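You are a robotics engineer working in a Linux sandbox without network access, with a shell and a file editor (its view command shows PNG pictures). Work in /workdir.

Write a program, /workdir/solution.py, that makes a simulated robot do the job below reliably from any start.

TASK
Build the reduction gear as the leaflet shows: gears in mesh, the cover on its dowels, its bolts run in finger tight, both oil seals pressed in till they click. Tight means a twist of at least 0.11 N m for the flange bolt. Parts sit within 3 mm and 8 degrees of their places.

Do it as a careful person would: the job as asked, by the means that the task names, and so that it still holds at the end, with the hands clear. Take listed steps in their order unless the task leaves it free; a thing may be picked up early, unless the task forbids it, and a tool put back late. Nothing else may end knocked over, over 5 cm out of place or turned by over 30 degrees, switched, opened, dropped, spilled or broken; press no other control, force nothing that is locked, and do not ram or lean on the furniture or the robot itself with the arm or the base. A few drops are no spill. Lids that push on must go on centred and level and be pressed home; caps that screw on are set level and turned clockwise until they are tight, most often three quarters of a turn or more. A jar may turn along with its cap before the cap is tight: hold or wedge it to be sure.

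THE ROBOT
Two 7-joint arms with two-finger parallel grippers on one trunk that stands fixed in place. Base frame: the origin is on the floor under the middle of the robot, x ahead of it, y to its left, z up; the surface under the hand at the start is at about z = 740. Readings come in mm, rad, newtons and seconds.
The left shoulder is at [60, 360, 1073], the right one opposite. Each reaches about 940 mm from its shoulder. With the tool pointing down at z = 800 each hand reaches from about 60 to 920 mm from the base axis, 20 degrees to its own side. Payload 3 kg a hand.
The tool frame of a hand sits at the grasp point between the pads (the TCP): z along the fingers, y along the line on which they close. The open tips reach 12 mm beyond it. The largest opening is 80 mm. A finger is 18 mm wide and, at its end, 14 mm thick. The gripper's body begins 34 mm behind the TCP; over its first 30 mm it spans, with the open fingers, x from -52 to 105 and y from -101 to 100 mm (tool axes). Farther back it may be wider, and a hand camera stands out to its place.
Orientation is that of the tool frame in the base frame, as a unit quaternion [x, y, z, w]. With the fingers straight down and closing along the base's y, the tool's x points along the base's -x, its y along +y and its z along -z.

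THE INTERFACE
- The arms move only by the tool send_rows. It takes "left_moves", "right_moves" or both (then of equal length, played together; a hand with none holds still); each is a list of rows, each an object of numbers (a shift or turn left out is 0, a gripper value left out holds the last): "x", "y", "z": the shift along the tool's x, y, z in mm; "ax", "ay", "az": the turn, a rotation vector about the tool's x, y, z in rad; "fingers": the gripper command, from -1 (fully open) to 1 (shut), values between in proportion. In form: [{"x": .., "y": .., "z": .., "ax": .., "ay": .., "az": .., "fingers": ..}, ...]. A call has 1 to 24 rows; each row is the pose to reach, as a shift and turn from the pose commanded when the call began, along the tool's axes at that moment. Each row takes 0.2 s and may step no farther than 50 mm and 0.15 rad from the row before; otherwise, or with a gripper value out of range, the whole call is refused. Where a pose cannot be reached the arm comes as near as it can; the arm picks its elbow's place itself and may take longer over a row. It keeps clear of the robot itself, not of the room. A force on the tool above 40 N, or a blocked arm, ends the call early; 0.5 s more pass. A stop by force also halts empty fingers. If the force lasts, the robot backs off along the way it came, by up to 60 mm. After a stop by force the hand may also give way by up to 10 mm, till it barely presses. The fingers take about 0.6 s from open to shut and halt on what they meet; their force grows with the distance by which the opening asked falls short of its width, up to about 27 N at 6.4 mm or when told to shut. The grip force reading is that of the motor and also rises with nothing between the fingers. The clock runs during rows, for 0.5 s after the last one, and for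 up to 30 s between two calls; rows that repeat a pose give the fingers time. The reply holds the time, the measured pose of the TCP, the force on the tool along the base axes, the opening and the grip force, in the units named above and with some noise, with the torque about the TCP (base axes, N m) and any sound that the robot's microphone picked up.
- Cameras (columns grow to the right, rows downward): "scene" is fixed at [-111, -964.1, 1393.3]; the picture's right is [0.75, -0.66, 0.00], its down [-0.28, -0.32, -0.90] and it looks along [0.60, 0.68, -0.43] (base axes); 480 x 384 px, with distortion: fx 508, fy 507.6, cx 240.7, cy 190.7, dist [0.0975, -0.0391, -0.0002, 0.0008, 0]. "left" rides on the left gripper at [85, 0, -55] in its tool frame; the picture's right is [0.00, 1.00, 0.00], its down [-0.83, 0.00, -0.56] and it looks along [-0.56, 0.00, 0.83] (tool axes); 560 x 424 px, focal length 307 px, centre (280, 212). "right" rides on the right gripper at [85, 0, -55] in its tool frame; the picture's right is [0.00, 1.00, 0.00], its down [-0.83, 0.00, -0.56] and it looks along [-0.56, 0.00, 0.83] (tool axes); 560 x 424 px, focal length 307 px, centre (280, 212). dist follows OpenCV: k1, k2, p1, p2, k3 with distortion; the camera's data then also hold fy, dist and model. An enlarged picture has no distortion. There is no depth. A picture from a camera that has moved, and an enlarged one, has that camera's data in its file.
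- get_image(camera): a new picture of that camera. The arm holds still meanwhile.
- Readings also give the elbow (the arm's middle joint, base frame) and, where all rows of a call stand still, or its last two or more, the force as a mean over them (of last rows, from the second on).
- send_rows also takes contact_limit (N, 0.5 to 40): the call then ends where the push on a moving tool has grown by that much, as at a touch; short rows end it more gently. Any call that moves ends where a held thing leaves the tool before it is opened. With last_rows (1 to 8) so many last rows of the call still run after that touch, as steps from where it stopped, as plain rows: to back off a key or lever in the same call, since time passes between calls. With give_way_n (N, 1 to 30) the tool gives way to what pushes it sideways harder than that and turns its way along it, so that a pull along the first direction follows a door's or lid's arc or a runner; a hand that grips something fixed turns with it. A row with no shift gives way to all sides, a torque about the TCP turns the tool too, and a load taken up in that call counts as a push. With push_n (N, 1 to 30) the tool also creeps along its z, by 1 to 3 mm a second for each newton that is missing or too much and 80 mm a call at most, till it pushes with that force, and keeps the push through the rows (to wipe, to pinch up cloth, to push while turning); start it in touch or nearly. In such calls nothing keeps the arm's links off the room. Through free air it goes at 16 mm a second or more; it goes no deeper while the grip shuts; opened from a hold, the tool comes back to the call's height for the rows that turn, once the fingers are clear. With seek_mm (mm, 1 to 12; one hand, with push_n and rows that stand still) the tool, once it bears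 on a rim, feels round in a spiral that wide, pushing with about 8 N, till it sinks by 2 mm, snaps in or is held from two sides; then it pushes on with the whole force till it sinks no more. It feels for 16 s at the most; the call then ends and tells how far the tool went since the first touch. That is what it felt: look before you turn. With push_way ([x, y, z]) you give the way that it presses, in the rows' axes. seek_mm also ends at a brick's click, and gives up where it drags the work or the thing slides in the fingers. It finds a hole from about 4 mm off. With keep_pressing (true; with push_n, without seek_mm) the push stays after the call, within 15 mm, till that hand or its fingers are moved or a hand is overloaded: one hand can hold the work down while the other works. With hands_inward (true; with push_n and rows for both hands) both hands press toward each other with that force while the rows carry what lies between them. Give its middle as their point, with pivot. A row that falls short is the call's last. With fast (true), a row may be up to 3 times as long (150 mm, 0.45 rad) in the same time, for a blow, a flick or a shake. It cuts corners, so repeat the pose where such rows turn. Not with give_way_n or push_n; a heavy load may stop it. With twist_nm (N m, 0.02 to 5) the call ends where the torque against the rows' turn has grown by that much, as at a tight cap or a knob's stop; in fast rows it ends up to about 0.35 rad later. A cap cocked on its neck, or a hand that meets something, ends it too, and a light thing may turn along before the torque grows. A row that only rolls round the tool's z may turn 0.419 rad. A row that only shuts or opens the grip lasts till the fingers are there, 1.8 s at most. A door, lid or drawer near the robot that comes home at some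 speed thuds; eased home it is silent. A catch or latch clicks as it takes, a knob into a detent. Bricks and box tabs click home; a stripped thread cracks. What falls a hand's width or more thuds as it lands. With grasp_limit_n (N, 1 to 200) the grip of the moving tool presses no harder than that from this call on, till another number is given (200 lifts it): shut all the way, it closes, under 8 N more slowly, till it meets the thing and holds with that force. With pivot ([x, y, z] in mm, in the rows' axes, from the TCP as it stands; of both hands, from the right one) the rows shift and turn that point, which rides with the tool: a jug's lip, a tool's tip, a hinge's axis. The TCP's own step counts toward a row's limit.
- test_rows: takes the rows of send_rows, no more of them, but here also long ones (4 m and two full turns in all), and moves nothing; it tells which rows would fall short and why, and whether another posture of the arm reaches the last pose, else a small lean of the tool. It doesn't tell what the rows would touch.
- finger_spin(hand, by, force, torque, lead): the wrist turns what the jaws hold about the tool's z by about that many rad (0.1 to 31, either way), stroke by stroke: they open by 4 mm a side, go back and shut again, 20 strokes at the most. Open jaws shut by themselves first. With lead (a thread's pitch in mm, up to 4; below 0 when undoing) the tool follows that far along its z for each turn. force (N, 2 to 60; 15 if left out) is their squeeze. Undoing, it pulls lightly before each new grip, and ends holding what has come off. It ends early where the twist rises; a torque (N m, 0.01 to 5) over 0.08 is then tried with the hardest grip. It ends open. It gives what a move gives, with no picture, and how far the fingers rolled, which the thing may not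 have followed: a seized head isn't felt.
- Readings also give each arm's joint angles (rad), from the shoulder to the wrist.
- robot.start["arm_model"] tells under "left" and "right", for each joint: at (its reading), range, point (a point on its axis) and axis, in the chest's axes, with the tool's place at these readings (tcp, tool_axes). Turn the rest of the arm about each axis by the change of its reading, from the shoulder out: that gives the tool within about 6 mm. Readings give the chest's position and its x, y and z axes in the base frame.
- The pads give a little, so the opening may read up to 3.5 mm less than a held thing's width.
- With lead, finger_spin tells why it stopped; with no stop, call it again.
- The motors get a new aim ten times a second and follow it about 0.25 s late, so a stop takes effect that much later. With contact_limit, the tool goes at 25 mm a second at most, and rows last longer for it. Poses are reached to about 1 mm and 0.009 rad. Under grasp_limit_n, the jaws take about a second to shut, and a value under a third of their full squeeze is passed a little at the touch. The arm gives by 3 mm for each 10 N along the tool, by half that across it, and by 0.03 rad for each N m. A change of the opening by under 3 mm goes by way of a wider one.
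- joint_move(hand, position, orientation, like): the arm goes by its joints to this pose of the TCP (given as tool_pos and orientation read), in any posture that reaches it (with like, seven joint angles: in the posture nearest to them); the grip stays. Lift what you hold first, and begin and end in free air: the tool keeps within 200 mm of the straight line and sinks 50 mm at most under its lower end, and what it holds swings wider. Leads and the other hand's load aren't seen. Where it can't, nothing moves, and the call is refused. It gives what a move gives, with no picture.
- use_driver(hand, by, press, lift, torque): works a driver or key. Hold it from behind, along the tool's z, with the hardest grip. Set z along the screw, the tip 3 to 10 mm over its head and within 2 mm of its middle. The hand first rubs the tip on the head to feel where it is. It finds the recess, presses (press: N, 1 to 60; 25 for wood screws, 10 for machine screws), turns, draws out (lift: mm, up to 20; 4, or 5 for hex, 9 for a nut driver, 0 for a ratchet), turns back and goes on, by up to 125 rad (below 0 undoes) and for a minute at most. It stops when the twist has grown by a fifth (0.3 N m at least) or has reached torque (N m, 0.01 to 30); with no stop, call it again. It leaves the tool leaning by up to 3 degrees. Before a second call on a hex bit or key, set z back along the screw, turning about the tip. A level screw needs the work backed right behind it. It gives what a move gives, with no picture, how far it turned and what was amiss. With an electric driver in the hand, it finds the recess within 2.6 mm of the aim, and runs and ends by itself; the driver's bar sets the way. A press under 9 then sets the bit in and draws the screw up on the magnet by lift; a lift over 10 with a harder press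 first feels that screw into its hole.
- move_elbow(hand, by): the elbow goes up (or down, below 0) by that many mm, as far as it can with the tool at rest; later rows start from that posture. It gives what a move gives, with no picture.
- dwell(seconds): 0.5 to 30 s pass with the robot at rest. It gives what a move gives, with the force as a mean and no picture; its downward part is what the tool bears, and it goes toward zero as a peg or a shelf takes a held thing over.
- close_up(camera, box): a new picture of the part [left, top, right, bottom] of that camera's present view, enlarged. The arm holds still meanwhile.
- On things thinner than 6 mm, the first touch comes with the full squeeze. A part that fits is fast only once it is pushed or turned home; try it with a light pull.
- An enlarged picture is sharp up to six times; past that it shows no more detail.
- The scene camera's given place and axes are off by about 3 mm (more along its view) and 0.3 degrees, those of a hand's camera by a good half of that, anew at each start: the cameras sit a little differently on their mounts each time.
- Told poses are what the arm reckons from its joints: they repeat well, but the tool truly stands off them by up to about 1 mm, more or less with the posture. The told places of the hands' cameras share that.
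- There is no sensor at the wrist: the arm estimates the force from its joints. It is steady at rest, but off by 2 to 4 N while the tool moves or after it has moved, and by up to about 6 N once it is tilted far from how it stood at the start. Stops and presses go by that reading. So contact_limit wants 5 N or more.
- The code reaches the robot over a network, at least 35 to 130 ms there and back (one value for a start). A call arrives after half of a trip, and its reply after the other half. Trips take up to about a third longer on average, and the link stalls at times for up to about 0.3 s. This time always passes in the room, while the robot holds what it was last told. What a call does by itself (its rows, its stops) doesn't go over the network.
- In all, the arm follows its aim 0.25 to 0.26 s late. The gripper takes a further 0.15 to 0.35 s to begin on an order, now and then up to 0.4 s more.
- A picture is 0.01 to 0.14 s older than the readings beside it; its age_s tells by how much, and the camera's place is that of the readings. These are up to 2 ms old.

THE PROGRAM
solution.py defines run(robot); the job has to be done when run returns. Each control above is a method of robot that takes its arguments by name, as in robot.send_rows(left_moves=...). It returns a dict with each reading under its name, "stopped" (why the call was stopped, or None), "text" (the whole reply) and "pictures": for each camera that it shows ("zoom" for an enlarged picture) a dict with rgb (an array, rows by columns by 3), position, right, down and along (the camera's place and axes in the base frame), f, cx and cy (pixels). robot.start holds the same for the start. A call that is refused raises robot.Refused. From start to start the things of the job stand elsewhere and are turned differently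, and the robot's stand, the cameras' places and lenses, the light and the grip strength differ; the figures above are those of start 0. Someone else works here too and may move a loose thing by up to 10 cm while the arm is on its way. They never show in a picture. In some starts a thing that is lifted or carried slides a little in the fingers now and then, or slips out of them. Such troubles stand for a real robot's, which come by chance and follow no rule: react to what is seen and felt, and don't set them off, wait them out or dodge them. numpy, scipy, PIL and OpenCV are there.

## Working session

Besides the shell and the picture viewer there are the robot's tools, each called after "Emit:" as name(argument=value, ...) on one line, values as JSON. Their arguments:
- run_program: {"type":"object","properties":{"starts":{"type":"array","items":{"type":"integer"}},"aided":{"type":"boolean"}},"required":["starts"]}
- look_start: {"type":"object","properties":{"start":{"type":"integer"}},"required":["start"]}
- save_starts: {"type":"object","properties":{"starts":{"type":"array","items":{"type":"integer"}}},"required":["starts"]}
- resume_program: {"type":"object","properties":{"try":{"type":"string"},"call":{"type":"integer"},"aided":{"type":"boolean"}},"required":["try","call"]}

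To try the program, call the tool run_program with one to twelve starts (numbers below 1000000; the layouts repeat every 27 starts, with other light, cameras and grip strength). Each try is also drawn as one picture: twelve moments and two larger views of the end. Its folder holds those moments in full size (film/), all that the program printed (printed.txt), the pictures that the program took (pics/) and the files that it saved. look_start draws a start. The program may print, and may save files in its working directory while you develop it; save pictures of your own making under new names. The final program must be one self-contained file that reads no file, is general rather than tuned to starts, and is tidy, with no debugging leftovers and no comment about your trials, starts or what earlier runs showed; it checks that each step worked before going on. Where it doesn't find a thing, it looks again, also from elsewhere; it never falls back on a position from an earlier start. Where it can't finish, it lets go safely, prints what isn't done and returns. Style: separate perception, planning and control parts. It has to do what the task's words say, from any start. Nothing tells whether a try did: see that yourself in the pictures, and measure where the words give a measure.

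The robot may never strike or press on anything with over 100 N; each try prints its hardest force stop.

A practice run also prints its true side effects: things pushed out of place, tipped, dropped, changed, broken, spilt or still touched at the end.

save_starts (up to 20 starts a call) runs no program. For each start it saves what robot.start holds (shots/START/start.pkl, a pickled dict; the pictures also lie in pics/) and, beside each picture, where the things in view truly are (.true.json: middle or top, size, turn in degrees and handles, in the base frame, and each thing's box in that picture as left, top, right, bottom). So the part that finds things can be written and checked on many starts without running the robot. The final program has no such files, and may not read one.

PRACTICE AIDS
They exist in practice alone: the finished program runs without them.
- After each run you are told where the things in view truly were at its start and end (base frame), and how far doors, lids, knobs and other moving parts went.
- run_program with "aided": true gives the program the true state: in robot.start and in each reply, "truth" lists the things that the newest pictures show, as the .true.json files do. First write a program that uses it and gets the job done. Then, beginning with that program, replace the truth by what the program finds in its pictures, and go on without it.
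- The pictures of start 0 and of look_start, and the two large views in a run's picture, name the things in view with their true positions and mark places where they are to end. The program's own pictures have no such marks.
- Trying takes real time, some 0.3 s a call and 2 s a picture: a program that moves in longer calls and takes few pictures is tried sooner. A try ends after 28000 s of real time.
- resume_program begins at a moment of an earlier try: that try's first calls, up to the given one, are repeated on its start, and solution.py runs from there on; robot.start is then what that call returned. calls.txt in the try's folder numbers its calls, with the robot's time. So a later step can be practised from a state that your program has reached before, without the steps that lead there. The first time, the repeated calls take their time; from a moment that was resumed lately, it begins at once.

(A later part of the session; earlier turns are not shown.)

View /workdir/runs/037_start67/film.png

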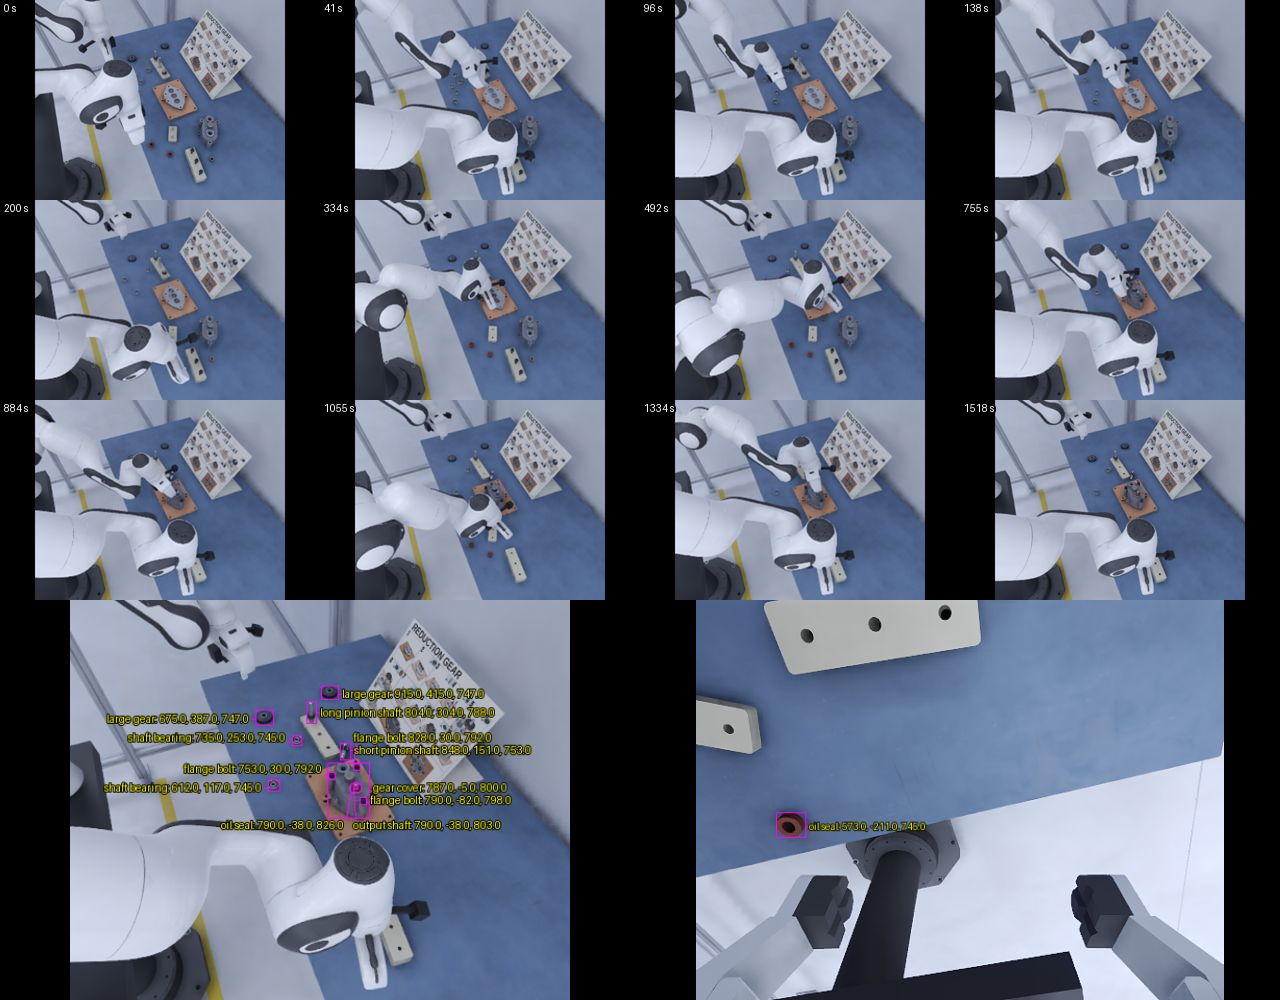

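```bash
cd /workdir; wc -l src/*.py; cat dev/build.sh dev/go.sh; cat src/a_head.py src/b_shapes.py src/c_parts.py
```

```text
   120 src/a_head.py
   253 src/b_shapes.py
    76 src/c_parts.py
   319 src/d_vision.py
   260 src/e_survey.py
   549 src/f_plan.py
   148 src/g_control.py
   599 src/h_job.py
  2324 total
#!/bin/bash
# build.sh [experiment.py]
cd /workdir
if [ -z "$1" ]; then cat src/[a-y]_*.py > solution.py; else cat src/[a-y]_*.py dev/hook.py "$@" > solution.py; fi
python -c "import ast;ast.parse(open('solution.py').read())" && wc -l solution.py
#!/bin/bash
# go.sh STATE STOP [experiment]
cd /workdir; if [ "$1" = "-" ]; then S=None; else S="'/workdir/runs/$1.state'"; fi
echo "STATE=$S;STOP=$2;SKIP=[$SKIP]" > /tmp/opts.py; dev/build.sh /tmp/opts.py dev/x_full.py ${@:3}
"""Builds the two-stage reduction gear of the leaflet with two arms.

The file has five parts: geometry, the shapes of the parts, perception, planning, control,
and the job that uses them. Lengths are in mm, angles in degrees unless a name says rad.
A pose is a 4x4 matrix; a part's own frame sits in the middle of its foot, with z up its axis.
"""
import re
from collections import Counter
from contextlib import suppress
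from dataclasses import dataclass, field, replace
from functools import cached_property, lru_cache
from itertools import islice, product

import cv2
import numpy as np
from scipy.optimize import least_squares
from scipy.spatial.transform import Rotation

# ======================================================================================
# Geometry
# ======================================================================================

UP = np.array([0.0, 0.0, 1.0])


def pose(position=(0, 0, 0), rotation=None):
    result = np.eye(4)
    result[:3, 3] = position
    if rotation is not None:
        result[:3, :3] = rotation
    return result


def turn(vector_rad):
    return Rotation.from_rotvec(vector_rad).as_matrix()


def turn_of(rotation):
    return Rotation.from_matrix(rotation).as_rotvec()


def about_z(angle):
    return turn(UP * np.radians(angle))


def upright(position, yaw=0.0):
    return pose(position, about_z(yaw))


def inverse(frame):
    return pose(-frame[:3, :3].T @ frame[:3, 3], frame[:3, :3].T)


def apply(frame, points):
    return np.asarray(points, float) @ frame[:3, :3].T + frame[:3, 3]


def shifted(frame, by):
    return pose(frame[:3, 3] + by, frame[:3, :3])


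def turned(frame, rotation, pivot):
    """The frame after a rotation, given in the outer axes, about the point pivot."""
    return pose(pivot + rotation @ (frame[:3, 3] - pivot), rotation @ frame[:3, :3])


def unit(vectors):
    vectors = np.asarray(vectors, float)
    return vectors / np.maximum(np.linalg.norm(vectors, axis=-1, keepdims=True), 1e-12)


def wrap(angle, period=360.0):
    return (angle + period / 2) % period - period / 2


def heading(vector):
    return float(np.degrees(np.arctan2(vector[1], vector[0])))


def yaw_of(frame):
    return heading(frame[:3, 0])


def tilt_of(frame):
    return float(np.degrees(np.arccos(np.clip(frame[2, 2], -1, 1))))


def lies(frame):
    return tilt_of(frame) > 45


def level(angle):
    return np.array([np.cos(np.radians(angle)), np.sin(np.radians(angle)), 0.0])


def swing(start, end):
    """The shortest rotation that takes the direction start to the direction end."""
    axis = np.cross(unit(start), unit(end))
    return turn(unit(axis) * np.arctan2(np.linalg.norm(axis), unit(start) @ unit(end)))


def levelled(frame):
    """The frame, turned about its origin till its axis is plumb."""
    return turned(frame, swing(frame[:3, 2], UP), frame[:3, 3])


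def apart(a, b):
    """The level distance of two points."""
    return float(np.hypot(a[0] - b[0], a[1] - b[1]))


def corners_of(low, high):
    return np.array([(x, y, z) for x in (low[0], high[0]) for y in (low[1], high[1]) for z in (low[2], high[2])])


def span(reach, step):
    count = int(round(reach / step))
    return np.arange(-count, count + 1) * step


# ======================================================================================
# Shapes
# ======================================================================================

EDGE_STEP = 1.0
SKIN = 0.2


@dataclass
class Block:
    """An upright box with rounded corners and no bottom: the room that a thing takes up."""
    half: tuple
    radius: float
    top: float
    at: tuple = (0.0, 0.0)

    @property
    def bounds(self):
        return (*np.subtract(self.at, self.half), 0), (*np.add(self.at, self.half), self.top)

    def outside(self, xy):
        """The level distance from its outline, below 0 within it."""
        excess = np.abs(xy - self.at) - self.half + self.radius
        return np.linalg.norm(np.maximum(excess, 0), axis=-1) + np.minimum(excess.max(axis=-1), 0) - self.radius

    def distance(self, points):
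        side, above = self.outside(points[..., :2]), points[..., 2] - self.top
        return np.hypot(np.maximum(side, 0), np.maximum(above, 0)) + np.minimum(np.maximum(side, above), 0)


class ConvexBlock(Block):
    """A block whose outline is a convex polygon, with its corners listed counterclockwise."""

    def __init__(self, corners, top):
        corners = np.array(corners, float)
        half = np.ptp(corners, axis=0) / 2
        super().__init__(half, 0.0, top, corners.min(axis=0) + half)
        self.normals = unit(np.roll(corners, -1, axis=0) - corners)[:, ::-1] * (1, -1)
        self.offsets = np.sum(self.normals * corners, axis=1)

    def outside(self, xy):
        return (xy @ self.normals.T - self.offsets).max(axis=-1)


def disc(radius, top, at=(0.0, 0.0)):
    return Block((radius, radius), radius, top, tuple(at))


class Region:
    """A flat region with holes that answers which points lie well inside it."""

    CELL = 0.1

    def __init__(self, outline, holes=()):
        self.low = np.min(outline, axis=0) - 1.0
        size = np.ceil((np.max(outline, axis=0) + 1.0 - self.low) / self.CELL).astype(int)
        mask = np.zeros(size[::-1], np.uint8)
        for polygon, value in [(outline, 1)] + [(hole, 0) for hole in holes]:
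            cv2.fillPoly(mask, [np.round((polygon - self.low) / self.CELL).astype(np.int32)], value)
        self.mask = cv2.distanceTransform(mask, cv2.DIST_L2, 3) * self.CELL > SKIN + self.CELL

    def holds(self, u, v):
        column = np.clip((u - self.low[0]) / self.CELL + 0.5, 0, self.mask.shape[1] - 1)
        row = np.clip((v - self.low[1]) / self.CELL + 0.5, 0, self.mask.shape[0] - 1)
        return self.mask[row.astype(int), column.astype(int)]


def line_edge(start, end, step=EDGE_STEP):
    start, end = np.asarray(start, float), np.asarray(end, float)
    count = max(1, int(round(np.linalg.norm(end - start) / step)))
    shares = (np.arange(count)[:, None] + 0.5) / count
    return np.hstack([start + shares * (end - start), np.tile(unit(end - start), (count, 1))])


def ring_edge(at, radius, height):
    count = max(24, int(2 * np.pi * radius / EDGE_STEP))
    angle = (np.arange(count) + 0.5) * 2 * np.pi / count
    cos, sin = np.cos(angle), np.sin(angle)
    return np.stack([at[0] + radius * cos, at[1] + radius * sin, np.full(count, height),
                     -sin, cos, np.zeros(count)], axis=1)


class Lathe:
    """A turned solid. Its profile lists (radius, height) up the outside and down the bore;
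    a corner with a third entry of 0 shows no edge."""

    def __init__(self, profile, at=(0.0, 0.0)):
        self.at = np.array(at, float)
        self.profile = np.array([corner[:2] for corner in profile], float)
        self.marked = [len(corner) == 2 and corner[0] > 0 for corner in profile]
        section = self.profile.copy()
        section[section[:, 0] == 0, 0] = -1.0
        self.region = Region(section)
        radius, heights = self.profile[:, 0].max(), self.profile[:, 1]
        self.bounds = np.array([[*(self.at - radius), heights.min()],
                                [*(self.at + radius), heights.max()]])
        steps = {z for r, z in self.profile if r > self.profile[heights > z, 0].max(initial=-1) + 1.6}
        self.blocks = [disc(self.profile[heights >= z - 2, 0].max(), z, at) for z in sorted(steps)]

    def rounded(self):
        return Lathe(self.profile, self.at)

    def holds(self, points):
        radius = np.hypot(points[..., 0] - self.at[0], points[..., 1] - self.at[1])
        return self.region.holds(radius, points[..., 2])

    def edges(self, eye):
        found = [ring_edge(self.at, *corner) for corner, marked in zip(self.profile, self.marked) if marked]
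        toward = eye[:2] - self.at
        for (r0, z0), (r1, z1) in zip(self.profile[:-1], self.profile[1:]):
            if r0 == r1 and z1 - z0 > 2 and 0 < r0 < 0.8 * np.linalg.norm(toward):
                spread = np.degrees(np.arccos(r0 / np.linalg.norm(toward)))
                for side in (-spread, spread):
                    x, y = self.at + r0 * level(heading(toward) + side)[:2]
                    found.append(line_edge((x, y, z0), (x, y, z1)))
        return found


class Prism:
    """An upright solid with a polygon for its outline, and perhaps one for a bore."""

    def __init__(self, outline, low, high, bore=None, rims=None, posts=True):
        polygons = [outline] + ([] if bore is None else [bore])
        self.region = Region(outline, polygons[1:])
        self.bounds = np.array([[*outline.min(axis=0), low], [*outline.max(axis=0), high]])
        half = np.ptp(outline, axis=0) / 2
        round_one = disc(np.linalg.norm(outline, axis=1).max(), high)
        self.blocks = [round_one if half[1] < 1.3 * half[0] else Block(half, half[0], high, self.bounds[0, :2] + half)]
        self.lines = []
        for polygon in polygons:
            for a, b in zip(polygon, np.roll(polygon, -1, axis=0)):
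                self.lines += [line_edge((*a, z), (*b, z))
                               for z in ((low, high) if rims is None else rims)]
                if posts:
                    self.lines.append(line_edge((*a, low), (*a, high), EDGE_STEP / 2))

    def rounded(self):
        radius, (low, high) = 0.97 * self.blocks[0].radius, self.bounds[:, 2]
        return Lathe([(0, low), (radius, low), (radius, high), (0, high)])

    def holds(self, points):
        low, high = self.bounds[:, 2]
        return ((points[..., 2] > low + SKIN) & (points[..., 2] < high - SKIN)
                & self.region.holds(points[..., 0], points[..., 1]))

    def edges(self, eye):
        return self.lines


class Shape:
    """A part made of solids. period is the turn about its axis after which it looks the same
    (0 for a round part). A slim one is apt to lie on its side after a fall."""

    def __init__(self, name, solids, period=0.0):
        self.name, self.solids, self.period = name, solids, period
        bounds = np.array([solid.bounds for solid in solids])
        self.low, self.high = bounds[:, 0].min(axis=0), bounds[:, 1].max(axis=0)
        self.height = self.high[2]
        self.radius = np.abs(bounds[:, :, :2]).max()
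        self.middle, self.size = UP * self.height / 2, max(self.height / 2, self.radius)
        self.slim = self.height > 1.5 * self.radius
        self.blocks = [block for solid in solids for block in solid.blocks]

    @cached_property
    def rough(self):
        """The shape to look for after a fall: a slim one without teeth and flats, as it may have rolled."""
        return Shape(self.name, [solid.rounded() for solid in self.solids]) if self.slim else self

    @cached_property
    def sections(self):
        """A round shape as a row of cylinders, each with its radius and the heights of its ends."""
        profiles = [solid.rounded().profile for solid in self.solids]
        return [(max(r0, r1), z0, z1) for profile in profiles
                for (r0, z0), (r1, z1) in zip(profile[:-1], profile[1:]) if z1 > z0 + 1]

    @cached_property
    def bulk(self):
        """The point of its axis round which it shows best from afar."""
        if not self.slim:
            return self.middle
        radii, lows, highs = np.array(self.sections).T
        return UP * np.average((lows + highs) / 2, weights=radii ** 3 * (highs - lows))

    @cached_property
    def skin(self):
        """Points round its outside."""
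        if self.slim:
            rings = {(0, 0, radius, z) for radius, low, high in self.sections
                     for z in np.linspace(low, high, int((high - low) / 12) + 2)}
        else:
            rings = {(block.at[0], block.at[1] + side * (block.half[1] - block.radius), block.radius, z)
                     for block in self.blocks for side in (-1, 1) for z in (0, block.top)}
        return np.vstack([ring_edge((x, y), radius, z)[::3, :3] for x, y, radius, z in sorted(rings)])

    def resting(self, place, frame):
        """The pose in which it settles from the frame's attitude on a level top, its middle over place."""
        tilts = np.radians(np.arange(60, 120, 0.5) if lies(frame) else [0.0])
        radii, heights = np.hypot(*self.skin[:, :2].T), self.skin[:, 2] - self.height / 2
        rises = (np.outer(np.sin(tilts), radii) - np.outer(np.cos(tilts), heights)).max(axis=1)
        tilt, axis = tilts[rises.argmin()], frame[:3, 2]
        rotation = swing(axis, np.sin(tilt) * level(heading(axis)) + np.cos(tilt) * UP) @ frame[:3, :3]
        return pose(place + rises.min() * UP - rotation @ self.middle, rotation)

    def hides(self, points, eye):
        """Which of the points it hides from the eye; all is in its own frame."""
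        rays = unit(eye - points)
        safe = np.where(np.abs(rays) < 1e-9, 1e-9, rays)
        hidden = np.zeros(len(points), bool)
        for solid in self.solids:
            walls = (solid.bounds[:, None, :] - points) / safe
            enter = np.maximum(walls.min(axis=0).max(axis=1), 0.0)
            leave = walls.max(axis=0).min(axis=1)
            crossing = np.flatnonzero((leave > enter) & ~hidden)
            if len(crossing):
                length = (leave - enter)[crossing, None]
                shares = np.linspace(0, 1, int(np.clip(length.max() / 0.3, 8, 80))) ** 1.5
                along = enter[crossing, None] + length * shares
                samples = points[crossing, None] + along[..., None] * rays[crossing, None]
                hidden[crossing] = solid.holds(samples).any(axis=1)
        return hidden

    def edges(self, eye):
        """Points and directions of the edges that show from the eye."""
        edges = np.vstack([edge for solid in self.solids for edge in solid.edges(eye)])
        edges = edges[~self.hides(edges[:, :3], eye)]
        return edges[:, :3], edges[:, 3:]


@dataclass(eq=False)
class Furniture:
    """Something that only stands about; a rack has slots, each with the shape that it holds."""
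    name: str
    blocks: list
    slots: tuple = ()


def hexagon(across_flats, first_corner=30.0):
    radius = across_flats / np.sqrt(3)
    return np.array([radius * level(first_corner + 60 * k)[:2] for k in range(6)])


def cogs(count, flank):
    """The outline of a gear with a tooth on the x axis; flank lists (radius, half thickness)."""
    tooth = [(r, -w) for r, w in flank] + [(r, w) for r, w in flank[::-1]]
    return np.array([r * level(360 * k / count + np.degrees(w / r))[:2]
                     for k in range(count) for r, w in tooth])


def hull_of_discs(discs):
    points = np.vstack([ring_edge(at, radius, 0)[::3, :2] for at, radius in discs])
    return cv2.convexHull(points.astype(np.float32))[:, 0].astype(float)


TABLE = 740.0
BASE_HEIGHT = 24.0
POCKET_DEPTH = 5.0

# Places on the housing's base, seen from its middle pocket, with z = 0 on its face.
AXES = {"input": (0.0, 38.3), "middle": (0.0, 0.0), "output": (0.0, -38.3)}
DOWEL_HOLES = {"left": (0.0, 71.5), "near": (-44.0, -20.0)}
BOLT_HOLES = {"right": (0.0, -82.3), "near": (-37.5, 30.0), "far": (37.5, 30.0)}
GEAR_TEETH, PINION_TEETH = 26, 12

GEAR_OUTLINE = cogs(GEAR_TEETH, [(23.5, 1.75), (26.0, 1.3), (27.8, 0.5)])
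PINION_OUTLINE = cogs(PINION_TEETH, [(9.5, 1.3), (12.0, 1.3), (13.8, 0.45)])

BASE = Shape("base", [Lathe([(r + 0.5, -3, 0), (r + 1.5, -1, 0), (r + 0.5, 0, 0), (r, 0), (r, -3, 0)], at)
                      for places, r in ((AXES, 16.1), (DOWEL_HOLES, 4.05), (BOLT_HOLES, 4.05))
                      for at in places.values()], 360)
SLAB = Shape("face of the base", [Prism(hull_of_discs([((0, -20), 65), ((0, 20), 65)]), -BASE_HEIGHT, 0)])
BEARING = Shape("bearing", [Lathe([
    (15.3, 0, 0), (16, 0.8), (16, 9.25), (15.3, 10), (13.15, 9.25), (8.85, 9.25), (6.85, 10),
    (6.15, 9.25), (6.15, 0.8), (6.85, 0, 0)])])
GEAR = Shape("gear", [
    Prism(GEAR_OUTLINE, 0, 12, rims=[12], posts=False),
    Prism(hull_of_discs([((0, 0), 10.7)]), 12, 15, hexagon(14.4, 0), rims=[15], posts=False)], 180)
SLEEVE = Shape("sleeve", [Lathe([
    (8.9, 0.5), (8.9, 14.5), (8.5, 15), (6.65, 15), (6.25, 14.5), (6.25, 0.5)])])
SEAL = Shape("seal", [Lathe([
    (12.2, 0, 0), (13, 0.8), (13, 9.2), (12.2, 10), (7.45, 10), (6.6, 9.2), (6.6, 0.8)])])
DOWEL = Shape("dowel", [Lathe([(0, 0), (3, 0, 0), (4, 1.5), (4, 26.5), (3, 28), (0, 28)])])
BOLT = Shape("bolt", [
    Lathe([(0, 0), (3, 0, 0), (3.7, 1), (3.7, 58, 0), (8.6, 58, 0), (8.6, 59.2), (8.55, 60.2), (0, 60.2)]),
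    Prism(hexagon(13), 60.2, 70, rims=[70])], 60)
JOURNAL = [(0, 0), (4.5, 0, 0), (6, 2), (6, 10, 0)]
OUTPUT_SHAFT = Shape("output shaft", [
    Lathe(JOURNAL + [(10, 10), (10, 12.5), (6, 12.5, 0), (6, 25.5), (6, 85.8), (4.45, 87.8), (0, 87.8)]),
    Prism(hexagon(14, 0), 12.5, 22.5, rims=[12.5])], 60)
SHORT_PINION = Shape("short pinion shaft", [
    Lathe(JOURNAL + [(9.4, 10, 0), (9.4, 27.5), (6, 27.5, 0), (6, 41.2), (6, 50.8), (4.45, 52.8), (0, 52.8)]),
    Prism(PINION_OUTLINE, 12.5, 24.5, posts=False),
    Prism(hexagon(14, 15), 27.5, 38)], 60)
LONG_PINION = Shape("long pinion shaft", [
    Lathe(JOURNAL + [(8.1, 10), (8.1, 42.5), (6, 42.5), (6, 85.8), (4.45, 87.8), (0, 87.8)]),
    Prism(PINION_OUTLINE, 27.5, 39.5, posts=False)], 30)
COVER = Shape("cover", [
    Prism(hull_of_discs([(AXES["input"], 24.5), (AXES["middle"], 35), (AXES["output"], 35)]),
          0, 52, rims=[52], posts=False),
    Lathe([(0, 52), (14, 52, 0), (14, 70.9), (13, 71.9, 0), (0, 71.9)]),
    *[Lathe([(17.4, 52, 0), (17.4, 60.45), (13.28, 60.45), (13.28, 56.5, 0), (7.2, 56.5), (7.2, 52, 0)], AXES[axis])
      for axis in ("input", "output")],
    *[Lathe([(9.35, 0, 0), (9.35, 52), (4.55, 52), (4.55, 0, 0)], at) for at in BOLT_HOLES.values()],
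    *[Lathe([(9.4, 0, 0), (9.4, 13.4), (4.35, 13.4), (4.35, 0, 0)], at) for at in DOWEL_HOLES.values()]], 360)
REVERSIBLE = (BEARING, DOWEL, SLEEVE)
TEETH = {GEAR: GEAR_TEETH, SHORT_PINION: PINION_TEETH, LONG_PINION: PINION_TEETH}
HEX_CORNER = {OUTPUT_SHAFT: 0.0, SHORT_PINION: 15.0}
FLATS = {GEAR: Shape("bore of the gear", [Prism(hexagon(14.4, 0), 12, 15, rims=[15], posts=False)], 60),
         SHORT_PINION: Shape("flats of the pinion", [SHORT_PINION.solids[2], Lathe([(0, 38), (6, 38, 0), (6, 51.8, 0), (0, 51.8)])], 60)}

BASE_FLANK = [(9, -90), (35, -61), (54, -25), (55.5, -19), (49, 31), (46, 38), (9, 79)]
FIXTURE = Furniture("fixture", [Block((84.5, 117.5), 5, 10.5), *[disc(5, 16, at) for at in product((-72, 72), (-105, 105))]])
MOUNT = Furniture("base and its clamps", [
    ConvexBlock([(0, -94), *BASE_FLANK, (0, 84), *[(-x, y) for x, y in BASE_FLANK[::-1]]], 0),
    Block((13, 9), 3, 9, (-62, 5)), Block((13, 9), 3, 9, (62, -20.5))])
SHAFT_RACK = Furniture("shaft rack", [Block((25.5, 95.5), 4, 14)],
                       ((LONG_PINION, 62), (OUTPUT_SHAFT, 0), (SHORT_PINION, -62)))
BOLT_RACK = Furniture("bolt rack", [Block((22, 70), 4, 34)], ((BOLT, 48), (BOLT, 0), (BOLT, -48)))
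DOWEL_RACK = Furniture("dowel rack", [Block((20, 40), 4, 12.5)], ((DOWEL, 22), (DOWEL, -22)))
RACKS = (BOLT_RACK, DOWEL_RACK, SHAFT_RACK)
RACK_FLOOR = 4.0
LEAFLET = Furniture("leaflet", [Block((100, 215), 0, top, (100 + 0.55 * (top - 20), 0)) for top in range(20, 290, 20)])


def finger_boxes(gap, margin=0.0):
    """The two fingers as boxes (low corner, high corner) in the tool's frame."""
    boxes = [np.sort([(-half_x, side * (gap / 2 + inner), back), (half_x, side * (gap / 2 + outer), front)], axis=0)
             for half_x, inner, outer, back, front in ((9, 0, 14.5, -6, 12), (10.5, 6, 20.5, -16, -6), (11.5, 7, 26.5, -34, -16))
             for side in (-1, 1)]
    return [box + np.array([[-margin], [margin]]) for box in boxes]
```

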